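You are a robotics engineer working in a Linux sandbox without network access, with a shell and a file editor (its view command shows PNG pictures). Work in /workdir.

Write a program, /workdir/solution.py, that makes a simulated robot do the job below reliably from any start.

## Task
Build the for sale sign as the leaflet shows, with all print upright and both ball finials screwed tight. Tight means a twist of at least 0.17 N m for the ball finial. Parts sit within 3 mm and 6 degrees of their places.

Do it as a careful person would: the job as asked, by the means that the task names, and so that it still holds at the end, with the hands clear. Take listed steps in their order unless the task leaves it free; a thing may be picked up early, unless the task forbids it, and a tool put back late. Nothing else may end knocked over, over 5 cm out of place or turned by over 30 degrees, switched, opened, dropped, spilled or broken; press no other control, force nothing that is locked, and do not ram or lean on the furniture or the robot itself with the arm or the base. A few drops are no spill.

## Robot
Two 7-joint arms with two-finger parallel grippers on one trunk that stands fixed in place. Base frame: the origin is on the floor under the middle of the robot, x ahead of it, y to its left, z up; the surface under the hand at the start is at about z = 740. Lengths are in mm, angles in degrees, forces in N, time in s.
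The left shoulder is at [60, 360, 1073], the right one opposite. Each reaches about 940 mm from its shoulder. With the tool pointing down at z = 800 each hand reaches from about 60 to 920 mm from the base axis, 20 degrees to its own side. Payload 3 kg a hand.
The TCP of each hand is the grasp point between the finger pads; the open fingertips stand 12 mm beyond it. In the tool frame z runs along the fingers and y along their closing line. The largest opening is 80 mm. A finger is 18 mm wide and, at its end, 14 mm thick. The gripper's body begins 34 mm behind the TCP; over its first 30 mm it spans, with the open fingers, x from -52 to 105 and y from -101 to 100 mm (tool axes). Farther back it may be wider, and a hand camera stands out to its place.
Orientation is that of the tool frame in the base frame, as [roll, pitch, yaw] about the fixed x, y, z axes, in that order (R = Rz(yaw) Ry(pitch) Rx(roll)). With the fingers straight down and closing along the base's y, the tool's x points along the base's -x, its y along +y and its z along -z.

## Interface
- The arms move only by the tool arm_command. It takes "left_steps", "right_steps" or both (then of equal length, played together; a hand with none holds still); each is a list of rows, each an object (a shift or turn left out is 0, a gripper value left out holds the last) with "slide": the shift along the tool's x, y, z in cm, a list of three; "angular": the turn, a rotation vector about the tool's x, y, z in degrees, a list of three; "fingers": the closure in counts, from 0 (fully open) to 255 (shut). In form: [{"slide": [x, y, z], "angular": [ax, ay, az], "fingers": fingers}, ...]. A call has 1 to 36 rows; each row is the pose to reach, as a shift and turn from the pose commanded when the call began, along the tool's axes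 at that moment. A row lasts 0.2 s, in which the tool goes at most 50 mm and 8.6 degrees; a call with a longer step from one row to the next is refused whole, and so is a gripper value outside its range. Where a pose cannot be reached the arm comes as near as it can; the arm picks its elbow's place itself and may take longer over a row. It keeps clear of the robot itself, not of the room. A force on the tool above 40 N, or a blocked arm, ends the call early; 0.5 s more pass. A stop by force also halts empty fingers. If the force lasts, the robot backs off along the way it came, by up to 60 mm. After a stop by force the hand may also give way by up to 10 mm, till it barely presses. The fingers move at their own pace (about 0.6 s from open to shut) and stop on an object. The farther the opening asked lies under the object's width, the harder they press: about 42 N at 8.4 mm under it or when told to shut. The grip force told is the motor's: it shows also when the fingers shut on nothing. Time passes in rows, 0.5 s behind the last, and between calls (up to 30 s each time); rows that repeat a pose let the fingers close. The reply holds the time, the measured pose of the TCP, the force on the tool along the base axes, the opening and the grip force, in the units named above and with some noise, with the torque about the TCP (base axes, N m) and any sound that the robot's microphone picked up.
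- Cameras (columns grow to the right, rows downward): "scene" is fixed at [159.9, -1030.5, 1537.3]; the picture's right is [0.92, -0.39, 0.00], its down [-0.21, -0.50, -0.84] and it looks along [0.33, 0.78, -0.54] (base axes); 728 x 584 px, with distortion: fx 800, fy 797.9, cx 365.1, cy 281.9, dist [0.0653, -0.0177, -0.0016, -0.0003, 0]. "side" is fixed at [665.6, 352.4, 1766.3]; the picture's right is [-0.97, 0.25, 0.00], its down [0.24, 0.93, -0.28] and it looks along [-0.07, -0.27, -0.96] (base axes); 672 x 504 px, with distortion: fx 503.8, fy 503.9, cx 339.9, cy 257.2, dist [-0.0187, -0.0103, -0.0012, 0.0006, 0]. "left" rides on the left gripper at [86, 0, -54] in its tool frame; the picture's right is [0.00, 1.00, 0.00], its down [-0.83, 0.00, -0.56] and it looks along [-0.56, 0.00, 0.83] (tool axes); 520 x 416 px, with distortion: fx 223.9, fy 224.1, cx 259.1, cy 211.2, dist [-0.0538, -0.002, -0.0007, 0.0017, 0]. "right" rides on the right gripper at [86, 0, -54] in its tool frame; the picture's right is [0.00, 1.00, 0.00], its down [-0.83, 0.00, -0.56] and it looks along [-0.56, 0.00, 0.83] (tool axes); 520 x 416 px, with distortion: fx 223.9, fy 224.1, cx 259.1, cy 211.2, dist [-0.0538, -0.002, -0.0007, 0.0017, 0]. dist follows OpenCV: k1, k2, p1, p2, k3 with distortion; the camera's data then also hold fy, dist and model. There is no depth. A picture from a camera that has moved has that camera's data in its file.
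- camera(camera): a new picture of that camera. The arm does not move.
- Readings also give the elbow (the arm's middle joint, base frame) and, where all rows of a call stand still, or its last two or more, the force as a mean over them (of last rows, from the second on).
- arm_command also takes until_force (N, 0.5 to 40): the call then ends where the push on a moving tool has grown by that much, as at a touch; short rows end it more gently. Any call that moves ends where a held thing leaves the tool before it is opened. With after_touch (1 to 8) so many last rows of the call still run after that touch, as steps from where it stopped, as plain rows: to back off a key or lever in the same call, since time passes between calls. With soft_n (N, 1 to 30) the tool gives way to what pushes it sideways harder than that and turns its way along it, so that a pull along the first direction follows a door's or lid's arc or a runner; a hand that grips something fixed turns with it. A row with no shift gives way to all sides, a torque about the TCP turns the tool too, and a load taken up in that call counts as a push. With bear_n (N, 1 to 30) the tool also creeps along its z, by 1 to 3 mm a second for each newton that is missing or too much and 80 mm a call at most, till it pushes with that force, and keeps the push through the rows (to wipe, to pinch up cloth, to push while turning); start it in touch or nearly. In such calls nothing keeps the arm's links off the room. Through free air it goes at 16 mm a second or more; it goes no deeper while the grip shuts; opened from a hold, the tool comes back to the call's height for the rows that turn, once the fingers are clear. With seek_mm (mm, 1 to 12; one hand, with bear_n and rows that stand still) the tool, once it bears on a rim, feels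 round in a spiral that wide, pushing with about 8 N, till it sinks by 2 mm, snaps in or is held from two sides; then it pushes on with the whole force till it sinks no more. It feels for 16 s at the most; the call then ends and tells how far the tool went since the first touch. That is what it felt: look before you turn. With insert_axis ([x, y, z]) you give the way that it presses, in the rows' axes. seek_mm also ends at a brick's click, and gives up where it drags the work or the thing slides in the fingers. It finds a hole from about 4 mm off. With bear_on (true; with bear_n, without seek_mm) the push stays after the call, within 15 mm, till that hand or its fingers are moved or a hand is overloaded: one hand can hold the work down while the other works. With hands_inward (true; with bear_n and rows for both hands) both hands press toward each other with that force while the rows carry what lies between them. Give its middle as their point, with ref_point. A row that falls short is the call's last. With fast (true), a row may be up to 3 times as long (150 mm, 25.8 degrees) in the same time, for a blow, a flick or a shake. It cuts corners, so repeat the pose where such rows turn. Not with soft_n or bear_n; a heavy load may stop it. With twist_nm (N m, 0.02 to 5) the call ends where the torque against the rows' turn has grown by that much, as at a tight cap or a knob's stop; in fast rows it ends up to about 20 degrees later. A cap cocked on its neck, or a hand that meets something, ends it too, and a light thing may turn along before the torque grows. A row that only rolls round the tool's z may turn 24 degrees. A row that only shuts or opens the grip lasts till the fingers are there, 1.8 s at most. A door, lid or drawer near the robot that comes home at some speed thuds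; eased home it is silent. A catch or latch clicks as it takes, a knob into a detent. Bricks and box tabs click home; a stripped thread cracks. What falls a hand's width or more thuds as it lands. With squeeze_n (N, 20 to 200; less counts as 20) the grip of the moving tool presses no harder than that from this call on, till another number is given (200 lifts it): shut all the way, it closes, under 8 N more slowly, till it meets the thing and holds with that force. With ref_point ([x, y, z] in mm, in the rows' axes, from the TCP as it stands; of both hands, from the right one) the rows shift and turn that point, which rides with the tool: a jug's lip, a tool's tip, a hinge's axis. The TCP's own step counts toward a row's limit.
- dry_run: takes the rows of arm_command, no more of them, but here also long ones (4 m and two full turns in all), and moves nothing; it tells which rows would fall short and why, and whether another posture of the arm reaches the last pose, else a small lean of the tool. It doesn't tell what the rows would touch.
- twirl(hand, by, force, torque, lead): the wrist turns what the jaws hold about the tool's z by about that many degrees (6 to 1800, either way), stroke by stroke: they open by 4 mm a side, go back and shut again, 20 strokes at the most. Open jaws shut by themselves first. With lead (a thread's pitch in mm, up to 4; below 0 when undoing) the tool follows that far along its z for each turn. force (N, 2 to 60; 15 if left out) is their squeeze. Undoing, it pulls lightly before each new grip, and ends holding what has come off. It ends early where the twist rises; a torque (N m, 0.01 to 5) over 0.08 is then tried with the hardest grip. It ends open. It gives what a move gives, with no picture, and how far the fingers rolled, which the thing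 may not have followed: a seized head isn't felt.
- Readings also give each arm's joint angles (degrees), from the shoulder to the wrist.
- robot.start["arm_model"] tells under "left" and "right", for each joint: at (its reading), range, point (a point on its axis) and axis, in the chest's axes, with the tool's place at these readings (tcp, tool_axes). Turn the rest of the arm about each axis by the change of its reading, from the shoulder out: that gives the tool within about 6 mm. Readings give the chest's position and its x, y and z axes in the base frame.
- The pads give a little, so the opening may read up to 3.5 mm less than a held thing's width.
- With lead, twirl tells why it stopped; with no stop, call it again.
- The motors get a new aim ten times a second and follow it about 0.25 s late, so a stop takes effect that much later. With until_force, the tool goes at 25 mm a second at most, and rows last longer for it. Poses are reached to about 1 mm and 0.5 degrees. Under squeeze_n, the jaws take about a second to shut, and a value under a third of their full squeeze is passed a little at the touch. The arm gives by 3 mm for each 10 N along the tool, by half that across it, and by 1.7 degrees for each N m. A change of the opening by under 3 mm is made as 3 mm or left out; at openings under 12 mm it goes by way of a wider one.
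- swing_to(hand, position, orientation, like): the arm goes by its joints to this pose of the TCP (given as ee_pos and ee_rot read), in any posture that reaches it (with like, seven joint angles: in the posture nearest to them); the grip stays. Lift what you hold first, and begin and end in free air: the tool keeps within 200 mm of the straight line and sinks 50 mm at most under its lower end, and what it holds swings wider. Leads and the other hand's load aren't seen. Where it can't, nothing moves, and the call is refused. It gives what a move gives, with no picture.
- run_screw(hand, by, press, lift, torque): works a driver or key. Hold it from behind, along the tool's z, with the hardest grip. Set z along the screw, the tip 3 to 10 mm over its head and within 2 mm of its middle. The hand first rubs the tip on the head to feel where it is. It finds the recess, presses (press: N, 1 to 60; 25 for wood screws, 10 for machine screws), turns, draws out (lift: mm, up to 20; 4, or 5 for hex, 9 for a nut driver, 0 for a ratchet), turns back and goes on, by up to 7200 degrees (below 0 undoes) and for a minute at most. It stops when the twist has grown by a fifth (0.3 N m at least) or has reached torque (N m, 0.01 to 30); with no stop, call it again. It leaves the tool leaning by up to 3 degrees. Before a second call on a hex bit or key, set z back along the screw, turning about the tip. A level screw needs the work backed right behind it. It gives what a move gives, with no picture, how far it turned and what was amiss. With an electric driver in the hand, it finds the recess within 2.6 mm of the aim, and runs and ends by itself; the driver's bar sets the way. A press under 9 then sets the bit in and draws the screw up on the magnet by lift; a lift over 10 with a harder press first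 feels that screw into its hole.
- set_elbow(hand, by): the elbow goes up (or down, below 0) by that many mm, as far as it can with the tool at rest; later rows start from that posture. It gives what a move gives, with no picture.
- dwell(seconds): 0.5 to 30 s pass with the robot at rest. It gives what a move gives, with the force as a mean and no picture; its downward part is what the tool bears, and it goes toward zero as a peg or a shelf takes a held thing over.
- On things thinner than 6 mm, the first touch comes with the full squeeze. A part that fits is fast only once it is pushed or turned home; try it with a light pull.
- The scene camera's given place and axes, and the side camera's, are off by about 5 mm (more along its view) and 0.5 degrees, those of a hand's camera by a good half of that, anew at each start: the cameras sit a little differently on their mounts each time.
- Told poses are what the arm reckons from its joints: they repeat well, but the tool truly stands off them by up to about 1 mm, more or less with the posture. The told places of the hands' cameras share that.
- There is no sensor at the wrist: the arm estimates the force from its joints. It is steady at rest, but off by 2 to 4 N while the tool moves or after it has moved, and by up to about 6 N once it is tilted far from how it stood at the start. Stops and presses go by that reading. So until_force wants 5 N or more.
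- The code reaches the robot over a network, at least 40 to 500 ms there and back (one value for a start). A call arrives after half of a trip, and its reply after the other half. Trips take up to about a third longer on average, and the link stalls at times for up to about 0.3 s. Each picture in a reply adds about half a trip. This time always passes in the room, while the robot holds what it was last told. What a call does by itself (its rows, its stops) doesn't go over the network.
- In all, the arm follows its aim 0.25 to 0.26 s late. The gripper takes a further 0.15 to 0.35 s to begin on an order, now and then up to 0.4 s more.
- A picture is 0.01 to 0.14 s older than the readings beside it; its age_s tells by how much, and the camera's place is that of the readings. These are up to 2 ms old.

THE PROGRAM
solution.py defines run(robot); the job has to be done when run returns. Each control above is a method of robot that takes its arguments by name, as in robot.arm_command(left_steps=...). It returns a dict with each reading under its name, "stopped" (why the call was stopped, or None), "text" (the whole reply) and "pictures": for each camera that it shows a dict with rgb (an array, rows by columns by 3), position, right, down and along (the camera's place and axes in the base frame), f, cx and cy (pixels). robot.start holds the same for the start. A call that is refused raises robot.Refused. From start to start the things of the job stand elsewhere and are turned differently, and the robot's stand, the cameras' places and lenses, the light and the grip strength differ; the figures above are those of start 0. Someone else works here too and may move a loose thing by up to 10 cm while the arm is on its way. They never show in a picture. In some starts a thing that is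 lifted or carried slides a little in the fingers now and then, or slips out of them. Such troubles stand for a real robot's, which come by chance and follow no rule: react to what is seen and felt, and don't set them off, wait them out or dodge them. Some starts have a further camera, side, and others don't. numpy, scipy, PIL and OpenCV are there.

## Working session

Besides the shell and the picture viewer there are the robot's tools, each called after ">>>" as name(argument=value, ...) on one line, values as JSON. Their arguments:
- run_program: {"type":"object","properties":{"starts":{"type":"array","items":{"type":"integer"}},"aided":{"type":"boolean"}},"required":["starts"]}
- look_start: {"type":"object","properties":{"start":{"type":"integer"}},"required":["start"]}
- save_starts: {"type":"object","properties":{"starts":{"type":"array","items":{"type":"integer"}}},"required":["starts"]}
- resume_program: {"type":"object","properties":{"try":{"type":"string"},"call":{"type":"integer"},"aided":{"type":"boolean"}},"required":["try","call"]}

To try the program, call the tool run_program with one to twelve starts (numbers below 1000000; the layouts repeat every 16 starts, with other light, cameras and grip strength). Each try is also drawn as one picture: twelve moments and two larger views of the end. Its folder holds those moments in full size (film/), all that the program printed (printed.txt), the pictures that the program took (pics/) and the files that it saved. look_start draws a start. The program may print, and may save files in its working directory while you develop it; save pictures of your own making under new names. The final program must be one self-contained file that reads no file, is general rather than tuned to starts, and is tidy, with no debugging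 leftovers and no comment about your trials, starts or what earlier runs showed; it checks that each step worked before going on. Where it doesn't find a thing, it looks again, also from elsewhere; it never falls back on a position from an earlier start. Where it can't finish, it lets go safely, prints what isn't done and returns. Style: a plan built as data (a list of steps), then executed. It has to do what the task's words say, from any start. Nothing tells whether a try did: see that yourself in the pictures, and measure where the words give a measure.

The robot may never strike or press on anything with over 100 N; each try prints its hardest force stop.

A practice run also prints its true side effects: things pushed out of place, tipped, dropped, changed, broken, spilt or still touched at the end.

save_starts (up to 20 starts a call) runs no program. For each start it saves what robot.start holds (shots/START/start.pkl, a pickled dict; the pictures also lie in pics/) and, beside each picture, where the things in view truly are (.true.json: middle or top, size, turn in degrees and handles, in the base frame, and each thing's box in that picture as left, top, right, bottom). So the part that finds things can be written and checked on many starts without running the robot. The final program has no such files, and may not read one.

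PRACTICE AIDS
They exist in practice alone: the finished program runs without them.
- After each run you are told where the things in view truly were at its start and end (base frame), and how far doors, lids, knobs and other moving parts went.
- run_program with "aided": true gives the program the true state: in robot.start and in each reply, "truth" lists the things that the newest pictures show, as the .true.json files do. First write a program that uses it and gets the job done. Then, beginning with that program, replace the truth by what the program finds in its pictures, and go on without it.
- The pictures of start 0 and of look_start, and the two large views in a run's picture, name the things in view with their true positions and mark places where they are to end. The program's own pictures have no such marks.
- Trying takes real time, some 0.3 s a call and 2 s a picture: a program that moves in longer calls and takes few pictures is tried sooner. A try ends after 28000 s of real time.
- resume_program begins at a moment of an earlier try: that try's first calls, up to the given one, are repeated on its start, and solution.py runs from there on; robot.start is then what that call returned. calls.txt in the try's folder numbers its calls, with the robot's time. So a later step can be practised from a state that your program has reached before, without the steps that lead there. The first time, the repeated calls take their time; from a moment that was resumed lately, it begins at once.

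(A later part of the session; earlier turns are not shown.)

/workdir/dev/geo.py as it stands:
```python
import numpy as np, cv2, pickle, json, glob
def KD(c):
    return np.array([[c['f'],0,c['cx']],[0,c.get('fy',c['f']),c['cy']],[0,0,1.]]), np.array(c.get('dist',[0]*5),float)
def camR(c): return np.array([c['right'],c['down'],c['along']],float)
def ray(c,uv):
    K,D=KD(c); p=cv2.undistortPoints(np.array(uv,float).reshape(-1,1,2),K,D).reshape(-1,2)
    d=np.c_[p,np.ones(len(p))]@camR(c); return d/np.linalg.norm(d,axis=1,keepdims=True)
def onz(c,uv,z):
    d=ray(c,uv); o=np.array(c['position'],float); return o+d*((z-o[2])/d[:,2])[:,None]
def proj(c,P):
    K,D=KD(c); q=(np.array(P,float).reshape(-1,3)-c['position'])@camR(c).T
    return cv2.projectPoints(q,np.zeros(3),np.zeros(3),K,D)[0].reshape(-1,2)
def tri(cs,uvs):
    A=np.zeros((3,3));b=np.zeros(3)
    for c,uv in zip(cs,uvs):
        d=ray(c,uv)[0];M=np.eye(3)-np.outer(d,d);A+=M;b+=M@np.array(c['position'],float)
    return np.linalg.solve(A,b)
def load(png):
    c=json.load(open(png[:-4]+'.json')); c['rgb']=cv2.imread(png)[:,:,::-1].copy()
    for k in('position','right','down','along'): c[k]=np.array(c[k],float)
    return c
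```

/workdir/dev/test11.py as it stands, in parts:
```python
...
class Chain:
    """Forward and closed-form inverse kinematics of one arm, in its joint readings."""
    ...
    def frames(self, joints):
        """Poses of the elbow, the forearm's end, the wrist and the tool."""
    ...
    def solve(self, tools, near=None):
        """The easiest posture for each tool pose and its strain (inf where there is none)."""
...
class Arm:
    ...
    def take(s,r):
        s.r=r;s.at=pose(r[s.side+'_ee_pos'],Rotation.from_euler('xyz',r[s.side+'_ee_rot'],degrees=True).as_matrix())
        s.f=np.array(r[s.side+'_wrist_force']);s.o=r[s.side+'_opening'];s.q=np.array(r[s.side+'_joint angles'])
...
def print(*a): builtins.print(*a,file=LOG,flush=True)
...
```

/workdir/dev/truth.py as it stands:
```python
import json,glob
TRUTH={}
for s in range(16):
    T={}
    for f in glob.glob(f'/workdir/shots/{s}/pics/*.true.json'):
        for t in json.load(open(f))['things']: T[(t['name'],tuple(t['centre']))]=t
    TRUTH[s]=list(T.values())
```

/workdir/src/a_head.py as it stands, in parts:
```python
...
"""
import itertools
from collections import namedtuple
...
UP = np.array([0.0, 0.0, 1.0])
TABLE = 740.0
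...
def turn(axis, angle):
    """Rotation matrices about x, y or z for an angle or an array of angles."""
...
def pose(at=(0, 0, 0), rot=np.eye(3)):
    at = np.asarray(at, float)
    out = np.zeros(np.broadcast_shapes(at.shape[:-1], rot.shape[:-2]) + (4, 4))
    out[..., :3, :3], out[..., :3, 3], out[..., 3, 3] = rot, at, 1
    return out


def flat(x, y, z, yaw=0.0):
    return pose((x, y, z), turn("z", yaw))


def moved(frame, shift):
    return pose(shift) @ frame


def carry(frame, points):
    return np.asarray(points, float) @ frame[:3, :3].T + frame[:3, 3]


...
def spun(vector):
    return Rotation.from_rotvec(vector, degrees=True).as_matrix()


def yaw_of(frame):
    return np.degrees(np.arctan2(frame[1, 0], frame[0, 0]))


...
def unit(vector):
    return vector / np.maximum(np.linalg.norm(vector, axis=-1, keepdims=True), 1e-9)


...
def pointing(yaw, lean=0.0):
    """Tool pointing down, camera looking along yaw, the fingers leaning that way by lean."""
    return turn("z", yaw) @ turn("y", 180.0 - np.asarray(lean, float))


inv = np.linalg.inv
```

```bash
cd /workdir && cat > src/c_parts.py <<'E'
# ---------------------------------------------------------------- boxes
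# A box is a pose whose three axes are scaled to its half sizes.

CORNERS = np.array(list(itertools.product((-1.0, 1.0), repeat=3)))


def box(x, y, z):
    low, high = np.array([x, y, z], float).T
    return pose((low + high) / 2, np.diag((high - low) / 2))


def block(size, x=0.0, y=0.0):
    return pose((x, y, size[2] / 2), np.diag(size) / 2)


def bounds(boxes):
    half = abs(boxes[..., :3, :3]).sum(-1)
    return boxes[..., :3, 3] - half, boxes[..., :3, 3] + half


def clearance(groups, obstacles, enough=10.0):
    """The least gap between each group of boxes and the obstacles, counted up to enough."""
    movers = groups.reshape(-1, 4, 4)
    (low, high), (floor, ceiling) = bounds(movers), bounds(obstacles)
    near = np.ones((len(movers), len(obstacles)), bool)
    for k in range(3):
        near &= (low[:, None, k] < ceiling[:, k] + enough) & (high[:, None, k] > floor[:, k] - enough)
    i, j = np.nonzero(near)
    a, b = movers[i, :3], obstacles[j, :3]
    edges_a, edges_b = a[..., :3].swapaxes(1, 2), b[..., :3].swapaxes(1, 2)
    crossed = np.cross(edges_a[:, :, None], edges_b[:, None]).reshape(-1, 9, 3)
    axes = unit(np.concatenate([edges_a, edges_b, crossed], 1))
    spans = abs(axes @ np.concatenate([a[..., :3], b[..., :3], b[..., 3:] - a[..., 3:]], 2))
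    least = np.full(len(groups), enough)
    np.minimum.at(least, i // groups.shape[1], (spans[..., 6] - spans[..., :6].sum(-1)).max(1))
    return least


TABLE_TOP = box((200, 1400), (-1500, 1500), (TABLE - 300, TABLE))

# The gripper's body, its camera and the last link in the tool frame, with a margin.
HAND = np.array([
    box((-23, 23), (-104, 104), (-56, -32)),
    box((-33, 33), (-107, 107), (-126, -56)),
    box((-54, -20), (-20, 20), (-87, -42)),
    pose((93.5, 0, -65), turn("y", -34)) @ box((-15, 15), (-15, 15), (-15, 15)),
    pose((56, 0, -83), turn("y", -20)) @ box((-32, 32), (-7, 7), (-7, 7)),
    box((-48, 48), (-94, 48), (-185, -106)),
])
WRIST_BOX = box((-140, 55), (-62, 62), (-100, 45))
FOREARM_BOX = box((-65, 65), (-110, 110), (-270, 60))


def hand_boxes(opening):
    """The hand with its fingers at one opening or at each of an array of openings."""
    shift = np.multiply.outer(opening, (0, 0.5, 0))
    finger = pose(shift)[..., None, :, :] @ [box((-9, 9), (0, 14), (-3, 12)), box((-11, 11), (0, 27), (-34, -3))]
    body = np.broadcast_to(HAND, np.shape(opening) + HAND.shape)
    return np.concatenate([finger, flat(0, 0, 0, 180) @ finger, body], -3)


# ---------------------------------------------------------------- the things

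def ring(diameter, z, x=0.0, y=0.0, corners=16):
    angle = (np.arange(corners) + 0.5) * 2 * np.pi / corners
    return np.c_[x + diameter / 2 * np.cos(angle), y + diameter / 2 * np.sin(angle), np.full(corners, z)]


def frame(length, width, z, x=0.0, y=0.0):
    return np.array([(x + i * length / 2, y + j * width / 2, z) for i, j in ((-1, -1), (1, -1), (1, 1), (-1, 1))])


def ball(diameter, z):
    return np.vstack([ring(diameter * np.cos(a), z + diameter / 2 * np.sin(a)) for a in np.radians(np.arange(-80, 81, 20))])


class Kind:
    """A kind of thing, upright with its origin in the middle of its foot.

    turns: in how many turns about its z it is the same. pinch: the axes that the fingers may close along.
    solids: its convex pieces as corner points. marks: the rims of its holes. neck: how far up it is gripped.
    """

    def __init__(self, size, colour, turns=2, pinch="y", solids=None, marks=(), extra=(), neck=None):
        self.size, self.colour, self.marks = np.array(size, float), colour, marks
        self.round = turns > 4
        self.turns = pose(rot=turn("z", np.arange(turns) * 360 / turns))
        self.boxes = np.array([block(size), *extra])
        self.solids = solids or [carry(self.boxes[0], CORNERS)]
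        self.pinch, self.neck = pinch, neck or size[2]

    def resting(self, rot, x=0.0, y=0.0, z=TABLE):
        """The pose in which it lies on a surface at height z, turned by rot, with its middle over x, y."""
        low, high = bounds(pose(rot=rot) @ self.boxes[0])
        return pose((x - (low[0] + high[0]) / 2, y - (low[1] + high[1]) / 2, z - low[2]), rot)


RODS = (-88, 88)
TILE_SLOTS = {"green tile": -128, "teal tile": -78, "orange tile": -28}
KINDS = {
    "base": Kind((320, 130, 24), "black", turns=1,
                 marks=[frame(42.6, 6.6, 24, x, -40) for x in TILE_SLOTS.values()]
                 + [frame(25.2, 25.2, 24, x, 40) for x in RODS]
                 + [frame(100.4, 24.9, 24, 58, -40), ring(11.6, 24, 138, -40, 8)],
                 extra=[block((8, 8, 174), x, 40) for x in RODS]),
    "rack": Kind((185, 220, 20), "wood"),
    "stand": Kind((170, 50, 28), "wood"),
    "post": Kind((24, 24, 133), "white", pinch="xy"),
    "strip": Kind((160, 4, 32), "yellow"),
    "panel": Kind((160, 4, 92), "navy"),
    "rail": Kind((212, 26, 14), "white", marks=[frame(101, 5, 14)] + [ring(9.2, 14, x, 0, 8) for x in RODS]),
    "finial": Kind((24, 24, 39), "gold", turns=24, pinch="yz", neck=22,
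                   solids=[np.vstack([ring(24, 0), ring(24, 17)]), ball(23, 27.5)]),
    "plate": Kind((100, 4, 38), "red"),
    "green tile": Kind((42, 6, 46), "green", pinch="xy"),
    "teal tile": Kind((42, 6, 46), "teal", pinch="xy"),
    "orange tile": Kind((42, 6, 46), "orange", pinch="xy"),
    "holder": Kind((99, 24, 34), "grey", marks=[frame(93, 18, 34)]),
    "pack": Kind((89, 15, 51), "white"),
    "pen": Kind((11, 11, 120), "navy", turns=24, solids=[np.vstack([ring(11, 0), ring(11, 120)])]),
}


class Thing:
    """One thing on the table. Its pose is None while it is not known where it is."""

    def __init__(self, name, at=None, depth=0.0):
        self.name, self.kind, self.pose = name, KINDS[name], at
        self.depth = depth      # how deep it stands in a slot or hole
        self.fitted = False

    def boxes(self):
        return self.pose @ self.kind.boxes

    def middle(self):
        return self.boxes()[0, :3, 3]


# ---------------------------------------------------------------- the plan

# Fit: a part goes down into its seat (base frame of the sign), the last `depth` mm of the way guided.
# Where the hand cannot follow it all the way, it may slide the last `slide` mm by itself.
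Fit = namedtuple("Fit", "part seat depth slide", defaults=[0])
Screw = namedtuple("Screw", "part seat")

PLAN = [
    Fit("post", (88, 40, 16), 158),
    Fit("post", (-88, 40, 16), 158),
    Fit("strip", (0, 40, 24), 125, slide=60),
    Fit("panel", (0, 40, 56), 93, slide=24),
    Fit("rail", (0, 40, 149), 25),
    Fit("finial", (88, 40, 170.5), 3.5),
    Screw("finial", (88, 40, 163)),
    Fit("finial", (-88, 40, 170.5), 3.5),
    Screw("finial", (-88, 40, 163)),
    Fit("plate", (0, 40, 155), 8),
    Fit("orange tile", (TILE_SLOTS["orange tile"], -40, 12), 12, slide=8),
    Fit("teal tile", (TILE_SLOTS["teal tile"], -40, 12), 12, slide=8),
    Fit("green tile", (TILE_SLOTS["green tile"], -40, 12), 12, slide=8),
    Fit("holder", (58, -40, 14), 10),
    Fit("pack", (58, -40, 17), 31),
    Fit("pen", (138, -40, 4), 20),
]


E
cat > src/d_planner.py <<'E'
# ---------------------------------------------------------------- choosing grips and ways

TRANSIT = 1100.0        # height of the TCP while an arm swings
FINGER_ROOM = 5.0       # the least by which the fingers open wider than the part
RELAY_COST = 25.0

Grips = namedtuple("Grips", "tools width cost bearing")
Site = namedtuple("Site", "poses costs depth slide")
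Reach = namedtuple("Reach", "cost part tool hover perch joints")
Leg = namedtuple("Leg", "cost side width pick place final")


def some(grips, index):
    return Grips(*(values[index] for values in grips))


def grip_spots(low, high):
    """Places for the TCP along one side of a face."""
    middle = (low + high) / 2
    if high - low < 10:
        return middle + np.array([-3.5, 0, 3.5])
    inset = np.array([d for d in (-5, -2, 1, 5, 10) if d < (high - low) / 2])
    offset = np.array([d for d in (-60, -40, -20, -10, 0, 10, 20, 40, 60) if abs(d) < (high - low) / 2 - 12 or d == 0])
    return np.concatenate([low + inset, high - inset, middle + offset])


@functools.lru_cache(None)
def grips_of(kind):
    """All ways to pinch a kind of thing, as tool poses in its frame."""
    pad = np.array(list(itertools.product(np.linspace(-8, 8, 9), [0], np.linspace(-6, 11, 10))))
    found = []
    for name in kind.pinch:
        k = "xyz".index(name)
        low, high = bounds(kind.boxes[0])
        width, closing = kind.size[k], np.eye(3)[k]
        low[k] = high[k] = (low[k] + high[k]) / 2
        if kind.round:
            low[:2], high[:2] = -3 * (1 - closing[:2]), 3 * (1 - closing[:2])
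        if k < 2:
            high[2] = kind.neck
        spots = np.array(list(itertools.product(*([low[i]] if i == k else grip_spots(low[i], high[i]) for i in range(3)))))
        most = np.prod(np.minimum(np.delete(high - low, k) / 19, 1))
        for angle, flip in itertools.product(np.arange(0, 360, 7.5), (1, -1)):
            way = spun(closing * angle) @ np.roll(closing, 1)
            tools = pose(spots, np.c_[np.cross(flip * closing, way), flip * closing, way])
            touch = pad @ tools[0, :3, :3].T + spots[:, None]
            hold = np.minimum(((touch > low - 1e-6) & (touch < high + 1e-6)).all(2).mean(1) / most, 1)
            lever = np.linalg.norm(spots[:, :2], axis=1)
            cost = 8 * (1 - hold) ** 2 + lever / 25 + 4 * (k == 2)
            for i in np.nonzero(hold > 0.33)[0]:
                found.append((tools[i], width, cost[i], 1000 * k + angle * flip + 400 * (flip > 0)))
    grips = Grips(*map(np.array, zip(*found)))
    return some(grips, clearance(grips.tools[:, None] @ HAND, kind.boxes) > 1)


def shortlist(grips, cost, each=3):
    """Indices of the cheapest few grips for each bearing of the hand."""
    order = np.lexsort((cost, grips.bearing))
    order = order[np.isfinite(cost[order])]
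    bearing = grips.bearing[order]
    return order[np.arange(len(order)) - np.searchsorted(bearing, bearing) < each]


def site_at(kind, at, depth=0.0, slide=0.0):
    return Site(at @ kind.turns, np.zeros(len(kind.turns)), depth, slide)


def site_of(part):
    """Where a part is to be picked. A board in the rack has play and may be leaned a little."""
    site = site_at(part.kind, part.pose, part.depth)
    if part.name not in ("strip", "panel", "plate") or not part.depth:
        return site
    leans = np.array([0, -2.5, 2.5, -5, 5])
    poses = (site.poses[:, None] @ pose(rot=turn("x", leans))).reshape(-1, 4, 4)
    return site._replace(poses=poses, costs=np.tile(abs(leans) ** 2 / 2 + abs(leans), len(site.poses)))


class Planner:
    """Chooses arm, grip and way for each part, among the things as they are known."""

    def __init__(self, chains, things, clutter):
        self.chains, self.things, self.clutter = chains, things, clutter
        self.base = next(thing for thing in things if thing.name == "base")

    def obstacles(self, *but):
        known = [thing.boxes() for thing in self.things if thing.pose is not None and thing not in but]
        return np.concatenate([TABLE_TOP[None], self.clutter, *known])

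    def sky(self):
        """A height above all the work."""
        return 12 + max(bounds(thing.boxes())[1][:, 2].max() for thing in self.things if thing.fitted or thing is self.base)

    def seat(self, step):
        return site_at(KINDS[step.part], self.base.pose @ pose(step.seat), step.depth, step.slide)

    def hand_room(self, part, grips, site):
        """For each grip and each pose of the site: the cost for the hand, and the lowest tool pose it may take."""
        tools = site.poses @ grips.tools[:, None]
        cost = np.full(tools.shape[:2], np.inf)
        g, s = np.nonzero((abs(tools[..., 2, 1]) < 0.1) & (tools[..., 2, 2] < -0.45))
        obstacles = self.obstacles(part)
        for lift in np.linspace(0, site.slide, 9 if site.slide else 1):
            raised = moved(tools[g, s], (0, 0, lift))
            gap = clearance(raised[:, None] @ hand_boxes(grips.width[g] + FINGER_ROOM), obstacles, 5.0)
            free = gap > 0.4
            tilt = np.degrees(np.arccos(-raised[free, 2, 2].clip(-1, 1)))
            slid = 6 * lift / site.slide if site.slide else 0
            cost[g[free], s[free]] = site.costs[s[free]] + (tilt / 35) ** 2 + (5 - gap[free]) ** 2 / 6 + slid
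            tools[g[free], s[free]] = raised[free]
            g, s = g[~free], s[~free]
        return cost, tools

    def stretch(self, side, tools):
        slack = self.chains[side].slack(tools)
        return np.where(slack > 3, np.maximum(0, 30 - slack) ** 2 / 100, np.inf)

    def perches(self, side, hovers):
        """Poses high above the hover poses, drawn in as far as the arm's reach needs."""
        chain = self.chains[side]
        perches = hovers.copy()
        perches[:, 2, 3] = np.maximum(TRANSIT, hovers[:, 2, 3] + 50)
        inward = unit((chain.shoulder - perches[:, :3, 3]) * (1, 1, 0))
        perches[:, :3, 3] += inward * np.clip(25 - chain.slack(perches), 0, 70)[:, None]
        return perches

    def arm_room(self, side, tools, hovers, obstacles):
        """The strain of an arm that comes down from its perch over the hover to the tool pose, with perch and posture."""
        chain = self.chains[side]
        joints, strain = chain.solve(tools)
        _, fore, wrist, _ = chain.frames(joints)
        strain[clearance(np.stack([wrist @ WRIST_BOX, fore @ FOREARM_BOX], 1), obstacles) < 5] = np.inf
        perches = self.perches(side, hovers)
        for higher in (hovers, perches):
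            ok = np.isfinite(strain)
            upper, more = chain.solve(higher[ok], joints[ok])
            more[abs(upper - joints[ok]).max(1, initial=0) > 50] = np.inf
            joints[ok], strain[ok] = upper, np.maximum(strain[ok], more)
        return strain, perches, joints

    def reaches(self, side, part, grips, site, cost, tools):
        """The best way for one arm to the site with each grip (None where it has none)."""
        cost = cost + self.stretch(side, tools)
        g, s = np.nonzero(np.isfinite(cost))
        low = tools[g, s]
        held = low @ inv(grips.tools[g])
        foot = np.minimum(bounds(held @ part.kind.boxes[0])[0][:, 2], bounds(low[:, None] @ hand_boxes(0))[0][..., 2].min(1))
        hovers = pose(np.outer(np.maximum(self.sky() - foot, 20), UP)) @ low
        strain, perches, joints = self.arm_room(side, low, hovers, self.obstacles(part))
        total = cost[g, s] + strain
        best = [None] * len(cost)
        for i in np.argsort(-total):
            if np.isfinite(total[i]):
                best[g[i]] = Reach(total[i], site.poses[s[i]], low[i], hovers[i], perches[i], joints[i])
        return best

    def options(self, side, part, grips, sites, rooms):
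        """The promising grips with which one arm reaches all of the sites, and its ways to each."""
        guess = grips.cost + sum((cost + self.stretch(side, tools)).min(1) for cost, tools in rooms)
        index = shortlist(grips, guess)
        ways = [self.reaches(side, part, some(grips, index), site, cost[index], tools[index])
                for site, (cost, tools) in zip(sites, rooms)]
        good = [i for i, row in enumerate(zip(*ways)) if all(row)]
        return some(grips, index[good]), [[way[i] for i in good] for way in ways]

    def relays(self, part):
        """Sites on the bare table where a part may be set down to be taken anew."""
        kind = part.kind
        spots = np.array(list(itertools.product(range(400, 701, 30), range(-360, 361, 30))), float)
        radius = kind.size.max() / 2
        pads = pose(np.c_[spots, np.full(len(spots), TABLE + 1)])[:, None] @ block((2 * radius, 2 * radius, 150))
        room = clearance(pads, self.obstacles(part)[1:], 90.0)
        rests = [np.eye(3)] + ([] if part.pose[2, 2] > 0.9 else [turn("y", 90)])
        for y in (0, np.clip(part.pose[1, 3], -250, 250)):
            worth = np.where(room > 15, room - np.linalg.norm(spots - (540, y), axis=1) / 5, -np.inf)
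            if np.isfinite(worth.max()):
                for rest in rests:
                    span = 360 if rest[2, 2] < 0.9 else 360 / len(kind.turns)
                    for yaw in np.arange(0, span, 45):
                        yield site_at(kind, kind.resting(turn("z", yaw) @ rest, *spots[worth.argmax()]))

    def route(self, part, goal, held=None):
        """The next leg of a part's way to its goal, or None. held: side and grip of the hand that has it."""
        grips = grips_of(part.kind)
        arrival = self.hand_room(part, grips, goal)
        if held:
            sides, first, sites, rooms = [held[0]], held[1], [], []
            ending = self.hand_room(part, first, goal)
        else:
            sides, first, sites = list(self.chains), grips, [site_of(part)]
            rooms, ending = [self.hand_room(part, grips, sites[0])], arrival

        def legs(side, chosen, picks, places, final, rest=0.0):
            for i, place in enumerate(places):
                pick = picks[0][i] if picks else None
                if place:
                    cost = chosen.cost[i] + (pick.cost if pick else 0) + place.cost + rest
                    yield Leg(cost, side, chosen.width[i], pick, place, final)

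        found = []
        for side in sides:
            chosen, ways = self.options(side, part, first, sites + [goal], rooms + [ending])
            found += legs(side, chosen, ways[:-1], ways[-1], True)
        if min((leg.cost for leg in found), default=np.inf) > RELAY_COST + 10 and part.name != "panel":
            starts = {side: self.options(side, part, first, sites, rooms) if sites else (first, []) for side in sides}
            ends = {side: self.options(side, part, grips, [goal], [arrival]) for side in self.chains}
            for relay in self.relays(part):
                def ways_to(side, chosen):
                    return self.reaches(side, part, chosen, relay, *self.hand_room(part, chosen, relay))
                onward = [leg.cost for side, (chosen, (places,)) in ends.items()
                          for leg in legs(side, chosen, [places], ways_to(side, chosen), True)]
                if onward:
                    for side, (chosen, picks) in starts.items():
                        found += legs(side, chosen, picks, ways_to(side, chosen), False, RELAY_COST + min(onward))
        return min(found, key=lambda leg: leg.cost, default=None)

    def spare(self, name):
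        return [thing for thing in self.things if thing.name == name and not thing.fitted]

    def choose(self, step):
        """The part for a step that is the easiest to bring, and its first leg."""
        routes = [(part, self.route(part, self.seat(step))) for part in self.spare(step.part)]
        return min(routes, key=lambda route: route[1].cost if route[1] else np.inf)

    def upright_reach(self, part, at, height):
        """Side and way for a hand that comes straight down on a part, with room to turn round its axis."""
        tools = at @ pose((0, 0, height), pointing(np.arange(0, 360, 15.0)))
        found = []
        for side, chain in self.chains.items():
            hovers = moved(tools, (0, 0, 45))
            strain, perches, joints = self.arm_room(side, tools, hovers, self.obstacles(part))
            cost = strain + self.stretch(side, tools) + ((joints[:, 6] - (chain.low[6] + chain.high[6]) / 2) / 60) ** 2
            i = cost.argmin()
            found.append((side, Reach(cost[i], at, tools[i], hovers[i], perches[i], joints[i])))
        return min(found, key=lambda way: way[1].cost)


E
sed -i 's/^import itertools/import copy\nimport functools\nimport itertools/' src/a_head.py
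cat > dev/ld.py <<'E'
import sys,pickle,glob,time;sys.path.insert(0,'/workdir/dev')
for f in sorted(glob.glob('/workdir/src/*.py')): exec(compile(open(f).read(),f,'exec'))
from truth import TRUTH
np.set_printoptions(suppress=True,precision=1,linewidth=200)
NAMES={'sign base':'base','phone strip':'strip','for sale panel':'panel','open house plate':'plate','green feature tile':'green tile','teal feature tile':'teal tile','orange feature tile':'orange tile','grooved post':'post','top rail':'rail','card holder':'holder','business card pack':'pack','desk pen':'pen','ball finial':'finial'}
def true_things(T):
    out=[]
    for t in T:
        if t['name'] not in NAMES: continue
        n=NAMES[t['name']];k=KINDS[n];x,y,z=t['centre']
        if n=='finial' and t['tilt']>45: th=Thing(n,k.resting(turn('z',t['yaw'])@turn('y',90),x,y))
        else:
            foot=TABLE if n in('base','rail','holder','pack') and t['foot_top_z'][0]<742 else t['foot_top_z'][0]
            th=Thing(n,flat(x,y,foot,t['yaw']),{'post':18,'pen':22}.get(n,14 if foot==746 else 0))
        out.append(th)
    g=lambda n:[t for t in out if t.name==n]
    if g('strip') and g('panel'):
        a,b=g('strip')[0].pose[:3,3],g('panel')[0].pose[:3,3];out.append(Thing('rack',flat(*(a-(b-a)/2)[:2],TABLE,yaw_of(g('strip')[0].pose))))
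    if g('pen') and g('post'): out.append(Thing('stand',flat(*g('pen')[0].pose[:2,3],TABLE,yaw_of(g('post')[0].pose))))
    return out
def chains_of(L):
    st=pickle.load(open(f'/workdir/shots/{L}/start.pkl','rb'));return {s:Chain(st,s) for s in('left','right')}
E
cat > dev/p1.py <<'E'
exec(open('/workdir/dev/ld.py').read())
def tilt(T): return int(np.degrees(np.arccos(min(1,-T[2,2]))))
def sim(P,verbose=True):
    out=[]
    for step in PLAN:
        t0=time.time()
        if isinstance(step,Screw):
            side,r=P.upright_reach(part,P.base.pose@pose(step.seat),21);out.append(f'scr {side[0]}{r.cost:.0f}');continue
        part,leg=P.choose(step);s=step.part[:6]
        for k in range(3):
            if not leg: s+=' NONE';break
            G=inv(leg.pick.part)@leg.pick.tool
            s+=f' {leg.side[0]}{leg.cost:.0f}'
            if verbose: s+=f' w{leg.width:.0f} at{G[:3,3]} t{tilt(leg.pick.tool)}>{tilt(leg.place.tool)} cam{int(leg.place.tool[2,0]*10)} slide{(leg.place.tool@inv(G))[2,3]-leg.place.part[2,3]:.0f} ({leg.pick.cost:.0f},{leg.place.cost:.0f}) {time.time()-t0:.1f}s'
            if leg.final: break
            part.pose,part.depth=leg.place.part,0;leg=P.route(part,P.seat(step))
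        part.pose=P.seat(step).poses[0];part.fitted=True;out.append(s)
    return out
if __name__=='__main__':
  for L in map(int,sys.argv[2:]):
    P=Planner(chains_of(L),true_things(TRUTH[L]),np.zeros((0,4,4)));t0=time.time()
    v=sys.argv[1]=='v';print(L,('\n' if v else '|').join(sim(P,v)),round(time.time()-t0),flush=True)
E
python3 dev/p1.py v 0
```

```text
0 post r1 w24 at[ -0.   0. 132.] t0>0 cam0 slide0 (0,0) 0.6s
post r1 w24 at[  0.   0. 132.] t0>0 cam0 slide0 (0,0) 0.1s
strip l42 w4 at[-75.   0.  31.] t45>45 cam7 slide0 (4,2) 1.7s r7 w4 at[-0.  0. 27.] t15>15 cam2 slide60 (0,6) 2.6s
panel l0 w4 at[-0.  0. 82.] t0>0 cam0 slide0 (0,0) 0.7s
rail r1 w26 at[-0.  0. 16.] t0>0 cam0 slide0 (0,0) 0.3s
finial r7 w24 at[-3.5  0.  12. ] t37>52 cam-7 slide0 (5,2) 3.3s
scr l0
finial NONE
scr r0
plate l0 w4 at[-0. -0. 33.] t0>0 cam0 slide0 (0,0) 0.5s
orange l3 w42 at[ 0.  0. 45.] t0>0 cam0 slide0 (2,0) 0.9s
teal t l6 w6 at[-20.   0.  36.] t45>45 cam7 slide0 (2,2) 1.0s
green  l1 w6 at[ 0.  0. 36.] t15>15 cam-2 slide0 (0,0) 0.9s
holder NONE
pack r8 w15 at[-43.5   0.   50. ] t37>37 cam6 slide0 (1,3) 0.2s
pen r0 w11 at[ -0.   0. 100.] t0>0 cam0 slide0 (0,0) 1.2s 15
```

```bash
cd /workdir && cat > dev/p2.py <<'E'
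exec(open('/workdir/dev/ld.py').read())
L=int(sys.argv[1]);k=int(sys.argv[2]);which=int(sys.argv[3]) if len(sys.argv)>3 else 0
P=Planner(chains_of(L),true_things(TRUTH[L]),np.zeros((0,4,4)))
step=PLAN[k];part=P.spare(step.part)[which]
for s in PLAN[:k]:
    if isinstance(s,Fit):
        p=[t for t in P.spare(s.part) if t is not part][0];p.pose=P.seat(s).poses[0];p.fitted=True
g=grips_of(part.kind);print(len(g.cost),part.pose[:3,3])
for site in(site_of(part),P.seat(step)):
    room=P.hand_room(part,g,site);ok=np.isfinite(room[0]).any(1);print('room',ok.sum(),np.unique(g.bearing[ok]))
    for side in P.chains:
        c,w=P.options(side,part,g,[site],[room]);print(side,len(c.cost),np.unique(c.bearing))
print([r.poses[0][:3,3] for r in P.relays(part)][::4])
E
python3 dev/p2.py 0 13; python3 dev/p2.py 0 7 1;  python3 dev/p2.py 0 7 0
```

```text
4920 [777. -77. 740.]
room 1224 [ 782.5  790.   797.5  805.   812.5  820.   827.5  835.   842.5  850.   857.5  865.   872.5  880.  1542.5 1550.  1557.5 1565.  1572.5 1580.  1587.5 1595.  1602.5 1610.  1617.5 1625.  1632.5 1640. ]
left 0 []
right 0 []
room 132 [ 775.   782.5  790.   842.5  850.   857.5  865.   872.5  880.  1535.  1542.5 1550.  1602.5 1610.  1617.5 1625.  1632.5 1640. ]
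left 6 [ 842.5  850.  1602.5 1610. ]
right 50 [ 775.   782.5  790.   842.5  850.   857.5  865.   872.5  880.  1535.  1542.5 1550.  1602.5 1610.  1617.5 1625.  1632.5 1640. ]
[array([430.,   0., 740.]), array([430., -90., 740.])]
3252 [ 784.5 -173.7  752. ]
room 284 [1647.5 1655.  1662.5 1670.  1677.5 1685.  1692.5 1700.  1707.5 1715.  1722.5 1730.  1737.5 1745.  1752.5 1760.  1767.5 1775.  1782.5 1790.  1797.5 1805.  1812.5 1820.  1827.5 1835.  1842.5 1850.
 1857.5 1865.  1872.5 1880.  1887.5 1895.  1902.5 1910.  1917.5 1925.  1932.5 1940.  1947.5 1955.  1962.5 1970.  1977.5 1985.  1992.5 2000.  2400.  2407.5 2415.  2422.5 2430.  2437.5 2445.  2452.5
 2460.  2467.5 2475.  2482.5 2490.  2497.5 2505.  2512.5 2520.  2527.5 2535.  2542.5 2550.  2557.5 2565.  2572.5 2580.  2587.5 2595.  2602.5 2610.  2617.5 2625.  2632.5 2640.  2647.5 2655.  2662.5
 2670.  2677.5 2685.  2692.5 2700.  2707.5 2715.  2722.5 2730.  2737.5 2745.  2752.5]
left 0 []
right 0 []
room 686 [ 760.   767.5  775.   782.5  790.   797.5  805.   812.5  820.   827.5  835.   842.5  850.   857.5  865.   872.5  880.  1520.  1527.5 1535.  1542.5 1550.  1557.5 1565.  1572.5 1580.  1587.5 1595.
 1602.5 1610.  1617.5 1625.  1632.5 1640. ]
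left 102 [ 760.   767.5  775.   782.5  790.   797.5  805.   812.5  820.   827.5  835.   842.5  850.   857.5  865.   872.5  880.  1520.  1527.5 1535.  1542.5 1550.  1557.5 1565.  1572.5 1580.  1587.5 1595.
 1602.5 1610.  1617.5 1625.  1632.5 1640. ]
right 102 [ 760.   767.5  775.   782.5  790.   797.5  805.   812.5  820.   827.5  835.   842.5  850.   857.5  865.   872.5  880.  1520.  1527.5 1535.  1542.5 1550.  1557.5 1565.  1572.5 1580.  1587.5 1595.
 1602.5 1610.  1617.5 1625.  1632.5 1640. ]
[array([460.,   0., 740.]), array([473.8, -13.8, 752. ]), array([446.2,  13.8, 752. ]), array([ 460. , -199.5,  752. ]), array([ 460. , -160.5,  752. ])]
3252 [ 485.5 -247.   752. ]
room 728 [ 700.   707.5  715.   722.5  730.   737.5  745.   752.5  760.   767.5  775.   887.5  895.   902.5  910.   917.5  925.   932.5  940.   947.5  955.  1460.  1467.5 1475.  1482.5 1490.  1497.5 1505.
 1512.5 1520.  1527.5 1535.  1647.5 1655.  1662.5 1670.  1677.5 1685.  1692.5 1700.  1707.5 1715.  1722.5 1730.  1737.5 1745.  1752.5 1760.  1767.5 1775.  1782.5 1790.  1797.5 1805.  1812.5 1820.
 1827.5 1835.  1842.5 1850.  1857.5 1865.  1872.5 1880.  1887.5 1895.  1902.5 1910.  1917.5 1925.  1932.5 1940.  1947.5 1955.  1962.5 1970.  1977.5 1985.  1992.5 2000.  2400.  2407.5 2415.  2422.5
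 2430.  2437.5 2445.  2452.5 2460.  2467.5 2475.  2482.5 2490.  2497.5 2505.  2512.5 2520.  2527.5 2535.  2542.5 2550.  2557.5 2565.  2572.5 2580.  2587.5 2595.  2602.5 2610.  2617.5 2625.  2632.5
 2640.  2647.5 2655.  2662.5 2670.  2677.5 2685.  2692.5 2700.  2707.5 2715.  2722.5 2730.  2737.5 2745.  2752.5]
left 372 [ 700.   707.5  715.   722.5  730.   737.5  745.   752.5  760.   887.5  895.   902.5  910.   917.5  925.   932.5  940.   947.5  955.  1460.  1467.5 1475.  1482.5 1490.  1497.5 1505.  1512.5 1520.
 1647.5 1655.  1662.5 1670.  1677.5 1685.  1692.5 1700.  1707.5 1715.  1722.5 1730.  1737.5 1745.  1752.5 1760.  1767.5 1775.  1782.5 1790.  1797.5 1805.  1812.5 1820.  1827.5 1835.  1842.5 1850.
 1857.5 1865.  1872.5 1880.  1887.5 1895.  1902.5 1910.  1917.5 1925.  1932.5 1940.  1947.5 1955.  1962.5 1970.  1977.5 1985.  1992.5 2000.  2400.  2407.5 2415.  2422.5 2430.  2437.5 2445.  2452.5
 2460.  2467.5 2475.  2482.5 2490.  2497.5 2505.  2512.5 2520.  2527.5 2535.  2542.5 2550.  2557.5 2565.  2572.5 2580.  2587.5 2595.  2602.5 2610.  2617.5 2625.  2632.5 2640.  2647.5 2655.  2662.5
 2670.  2677.5 2685.  2692.5 2700.  2707.5 2715.  2722.5 2730.  2737.5 2745.  2752.5]
right 314 [ 715.   722.5  730.   737.5  745.   752.5  767.5  895.   902.5 1475.  1482.5 1490.  1497.5 1505.  1512.5 1527.5 1647.5 1655.  1662.5 1707.5 1715.  1722.5 1730.  1737.5 1745.  1752.5 1760.  1767.5
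 1775.  1782.5 1790.  1797.5 1805.  1812.5 1820.  1827.5 1835.  1842.5 1850.  1857.5 1865.  1872.5 1880.  1887.5 1895.  1902.5 1910.  1917.5 1925.  1932.5 1940.  1947.5 1955.  1962.5 1970.  1977.5
 1985.  1992.5 2000.  2400.  2407.5 2415.  2422.5 2430.  2437.5 2445.  2452.5 2460.  2467.5 2475.  2482.5 2490.  2497.5 2505.  2512.5 2520.  2527.5 2535.  2542.5 2550.  2557.5 2565.  2572.5 2580.
 2587.5 2595.  2602.5 2610.  2617.5 2625.  2632.5 2640.  2647.5 2655.  2662.5 2670.  2677.5 2685.  2692.5 2700.  2707.5 2715.  2722.5 2730.  2737.5 2745.  2752.5]
room 686 [ 760.   767.5  775.   782.5  790.   797.5  805.   812.5  820.   827.5  835.   842.5  850.   857.5  865.   872.5  880.  1520.  1527.5 1535.  1542.5 1550.  1557.5 1565.  1572.5 1580.  1587.5 1595.
 1602.5 1610.  1617.5 1625.  1632.5 1640. ]
left 102 [ 760.   767.5  775.   782.5  790.   797.5  805.   812.5  820.   827.5  835.   842.5  850.   857.5  865.   872.5  880.  1520.  1527.5 1535.  1542.5 1550.  1557.5 1565.  1572.5 1580.  1587.5 1595.
 1602.5 1610.  1617.5 1625.  1632.5 1640. ]
right 102 [ 760.   767.5  775.   782.5  790.   797.5  805.   812.5  820.   827.5  835.   842.5  850.   857.5  865.   872.5  880.  1520.  1527.5 1535.  1542.5 1550.  1557.5 1565.  1572.5 1580.  1587.5 1595.
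 1602.5 1610.  1617.5 1625.  1632.5 1640. ]
[array([460.,   0., 740.]), array([473.8, -13.8, 752. ]), array([446.2,  13.8, 752. ]), array([ 550. , -289.5,  752. ]), array([ 550. , -250.5,  752. ])]
```

```bash
cd /workdir && python3 - <<'E'
import re
s=open('src/c_parts.py').read()
s=s.replace('''WRIST_BOX = box((-140, 55), (-62, 62), (-100, 45))
FOREARM_BOX = box((-65, 65), (-110, 110), (-270, 60))
''','''WRIST_BOXES = np.array([box((-135, -42), (-50, 50), (-85, 55)), box((-45, 50), (-58, 58), (-70, 50))])
FOREARM_BOXES = np.array([box((-50, 50), (40, 130), (-200, 50)), box((-58, 58), (-58, 95), (-384, -200))])
''')
s=s.replace('''    finger = pose(shift)[..., None, :, :] @ [box((-9, 9), (0, 14), (-3, 12)), box((-11, 11), (0, 27), (-34, -3))]
''','''    finger = pose(shift)[..., None, :, :] @ FINGER
''')
s=s.replace('''WRIST_BOXES = np''','''FINGER = np.array([box((-9, 9), (0, 14), (-5, 12)), box((-10, 10), (0, 21), (-13, -5)), box((-11, 11), (0, 27), (-34, -13))])
WRIST_BOXES = np''')
s=s.replace('''

# ---------------------------------------------------------------- the things''','''

def link_boxes(chain, joints):
    """The forearm and the wrist in one posture or in each of an array of postures."""
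    _, fore, wrist, _ = chain.frames(joints)
    return np.concatenate([fore[..., None, :, :] @ FOREARM_BOXES, wrist[..., None, :, :] @ WRIST_BOXES], -3)


# ---------------------------------------------------------------- the things''')
open('src/c_parts.py','w').write(s)
s=open('src/d_planner.py').read()
s=s.replace('''        _, fore, wrist, _ = chain.frames(joints)
        strain[clearance(np.stack([wrist @ WRIST_BOX, fore @ FOREARM_BOX], 1), obstacles) < 5] = np.inf
''','''        gap = clearance(link_boxes(chain, joints), obstacles, 30.0)
        strain += np.where(gap > 6, (30 - gap) ** 2 / 50, np.inf)
''')
s=s.replace("slid = 6 * lift / site.slide if site.slide else 0","slid = 12 * (lift / site.slide) ** 2 if site.slide else 0")
open('src/d_planner.py','w').write(s)
E
cat > dev/v1.py <<'E'
exec(open('/workdir/dev/ld.py').read())
import geo
ims=[]
for L,cam in((0,'scene'),(0,'side'),(5,'scene')):
    st=pickle.load(open(f'shots/{L}/start.pkl','rb'));c=st['pictures'][cam];im=c['rgb'][:,:,::-1].copy()
    for s in('left','right'):
        ch=Chain(st,s);q=np.array(st[s+'_joint angles'])
        for b in list(link_boxes(ch,q))+list(ch.frames(q)[3]@hand_boxes(80)):
            uv=geo.proj(c,carry(b,CORNERS))
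            if abs(uv).max()<3000: cv2.polylines(im,[cv2.convexHull(uv.astype(np.int32))],True,(0,0,255) if s=='left' else (255,0,0),1)
    ims.append(cv2.resize(im,(660,520)))
cv2.imwrite('tmp/a.png',np.hstack(ims))
E
python3 dev/v1.py
```

```text
(no output)
```

View /workdir/tmp/a.png

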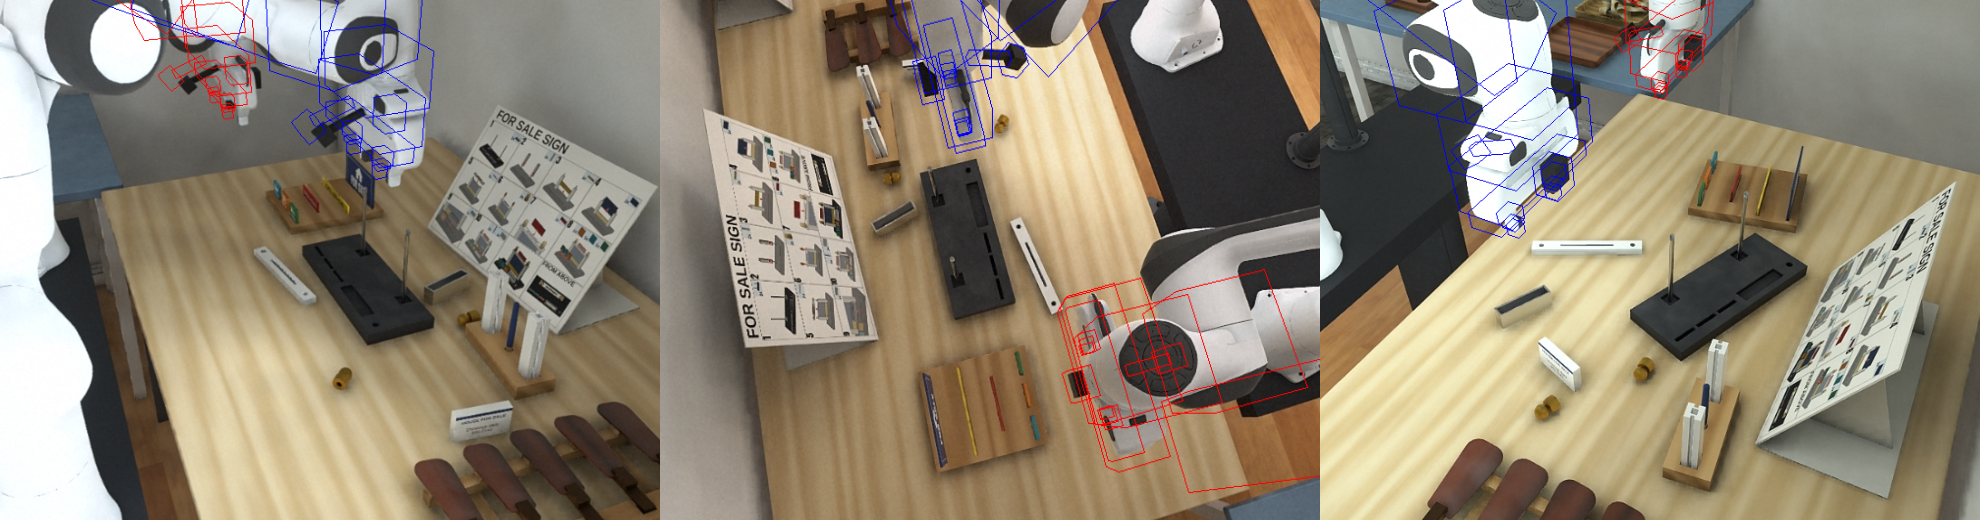

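```bash
cd /workdir && python3 - <<'E'
s=open('src/c_parts.py').read()
s=s.replace("box((-48, 48), (-94, 48), (-185, -106))","box((-48, 48), (-94, 94), (-150, -106)),\n    box((-48, 48), (-48, 48), (-185, -150))")
s=s.replace('''    return np.concatenate([fore[..., None, :, :] @ FOREARM_BOXES,''','''    fore = fore @ np.diag([1, chain.sign[0], 1, 1])
    return np.concatenate([fore[..., None, :, :] @ FOREARM_BOXES,''')
open('src/c_parts.py','w').write(s)
E
(python3 dev/p1.py q 0 1 2 3 4 5 6 7 > tmp/o1.txt &  python3 dev/p1.py q 8 9 10 11 12 13 14 15 > tmp/o2.txt; wait); cat tmp/o1.txt tmp/o2.txt
```

```text
0 post r1|post r1|strip l45 r9|panel l0|rail r1|finial r7|scr l0|finial NONE|scr r0|plate l0|orange l3|teal t l6|green  l1|holder NONE|pack r8|pen r0 16
1 post r1|post r1|strip l43 r8|panel l4|rail r1|finial l33 l7|scr r0|finial NONE|scr linf|plate l4|orange l3|teal t l6|green  l1|holder r6|pack r7|pen r0 19
2 post r1|post r1|strip l43 r8|panel l0|rail l1|finial r8|scr r0|finial l33 r7|scr l0|plate l0|orange r3|teal t l6|green  l1|holder r5|pack l49 r7|pen r0 31
3 post r1|post r1|strip l44 r9|panel l0|rail r3|finial r7|scr r0|finial r12|scr r0|plate l0|orange l3|teal t l18|green  l7|holder r6|pack r7|pen r0 20
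4 post r1|post r1|strip l43 r8|panel l0|rail r1|finial r7|scr l0|finial r33 r7|scr l0|plate l0|orange l3|teal t l18|green  l4|holder NONE|pack r8|pen r0 16
5 post r1|post r1|strip l43 r8|panel NONE|rail r1|finial r7|scr linf|finial r7|scr r0|plate r20|orange NONE|teal t r9|green  r3|holder NONE|pack NONE|pen NONE 11
6 post r6|post r1|strip l44 l9|panel l0|rail r1|finial l7|scr l0|finial r36 r7|scr r0|plate l0|orange NONE|teal t l30|green  r1|holder NONE|pack NONE|pen r26 l1 27
7 post r1|post r1|strip l44 r9|panel l0|rail r1|finial r7|scr r0|finial NONE|scr l0|plate l0|orange l4|teal t l6|green  l1|holder r14|pack r8|pen r0 13
8 post r1|post r3|strip l43 l8|panel l0|rail l1|finial r8|scr r0|finial r15|scr l0|plate l0|orange l3|teal t l5|green  l1|holder l5|pack r15|pen r0 12
9 post r1|post r1|strip NONE|panel l0|rail l1|finial r7|scr r0|finial r38 r7|scr r0|plate r0|orange r3|teal t l6|green  r1|holder r6|pack r7|pen r0 21
10 post r1|post r1|strip l43 r8|panel l15|rail r1|finial NONE|scr r0|finial NONE|scr r0|plate l3|orange l3|teal t l6|green  l1|holder r30 r5|pack r32 r7|pen r0 14
11 post r1|post r1|strip l44 r8|panel r0|rail r2|finial r7|scr r0|finial l13|scr r0|plate r0|orange l3|teal t l6|green  r0|holder r5|pack NONE|pen r0 11
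12 post r1|post r1|strip l43 r8|panel l0|rail l1|finial r7|scr r0|finial l8|scr r0|plate l0|orange l4|teal t l19|green  l18|holder r34 l6|pack r8|pen r0 12
13 post r1|post r1|strip l43 l9|panel r0|rail l1|finial r7|scr r0|finial r36 l7|scr r0|plate r0|orange NONE|teal t r21|green  r2|holder l31 l6|pack l8|pen r25 l0 26
14 post r1|post r1|strip l43 r8|panel l1|rail r1|finial r33 l7|scr r0|finial NONE|scr r0|plate r1|orange l3|teal t l5|green  l1|holder r6|pack r7|pen r0 19
15 post r1|post r1|strip l45 r9|panel l15|rail r1|finial r7|scr r0|finial r13|scr l0|plate l1|orange l3|teal t l6|green  l1|holder r5|pack r9|pen r0 10
```

```bash
cd /workdir && python3 dev/p2.py 9 2 | cut -c1-400; python3 -c "
exec(open('dev/ld.py').read())
for L in(9,13):
  for t in true_things(TRUTH[L]): print(L,t.name,t.pose[:3,3],round(yaw_of(t.pose)))
"
```

```text
6004 [613. 190. 746.]
room 44 [ 775.   782.5  857.5  865.   872.5  880.  1535.  1542.5 1617.5 1625.  1632.5 1640. ]
left 26 [ 775.   782.5  857.5  865.   872.5  880.  1535.  1542.5 1617.5 1625.  1632.5 1640. ]
right 0 []
room 254 [ 797.5  805.   812.5  820.   827.5  835.   842.5  850.   857.5 1557.5 1565.  1572.5 1580.  1587.5 1595.  1602.5 1610.  1617.5]
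left 52 [ 797.5  805.   812.5  820.   827.5  835.   842.5  850.   857.5 1557.5 1565.  1572.5 1580.  1587.5 1595.  1602.5 1610.  1617.5]
right 50 [ 797.5  805.   812.5  820.   827.5  835.   842.5  850.   857.5 1557.5 1565.  1572.5 1580.  1587.5 1595.  1602.5 1610.  1617.5]
[]
9 base [616. -87. 740.] -91
9 strip [613. 190. 746.] -93
9 panel [673. 187. 746.] -93
9 plate [553. 194. 746.] -93
9 green tile [490. 138. 746.] -93
9 teal tile [497. 258. 746.] -93
9 orange tile [494. 198. 746.] -93
9 post [ 804. -367.  750.] -97
9 post [ 789. -486.  750.] -97
9 rail [ 405. -172.  740.] 79
9 holder [ 673. -443.  740.] -143
9 pack [ 726. -150.  740.] 90
9 pen [ 796. -426.  746.] -97
9 finial [ 483.6 -437.4  752. ] 7
9 finial [ 807.5 -297.4  752. ] 176
9 rack [583.  191.5 740. ] -93
9 stand [ 796. -426.  740.] -97
13 base [753. -53. 740.] 92
13 strip [546. 115. 746.] -106
13 panel [604.  99. 746.] -106
13 plate [489. 132. 746.] -106
13 green tile [415.  90. 746.] -106
13 teal tile [447. 205. 746.] -106
13 orange tile [431. 148. 746.] -106
13 post [ 783. -312.  750.] -90
13 post [ 782. -432.  750.] -90
13 rail [ 560. -117.  740.] 33
13 holder [ 430. -336.  740.] -63
13 pack [ 418. -240.  740.] 146
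13 pen [ 782. -372.  746.] -90
13 finial [ 563.1 -251.6  752. ] -63
13 finial [ 619.2 -219.5  752. ] -36
13 rack [517. 123. 740.] -106
13 stand [ 782. -372.  740.] -90
```

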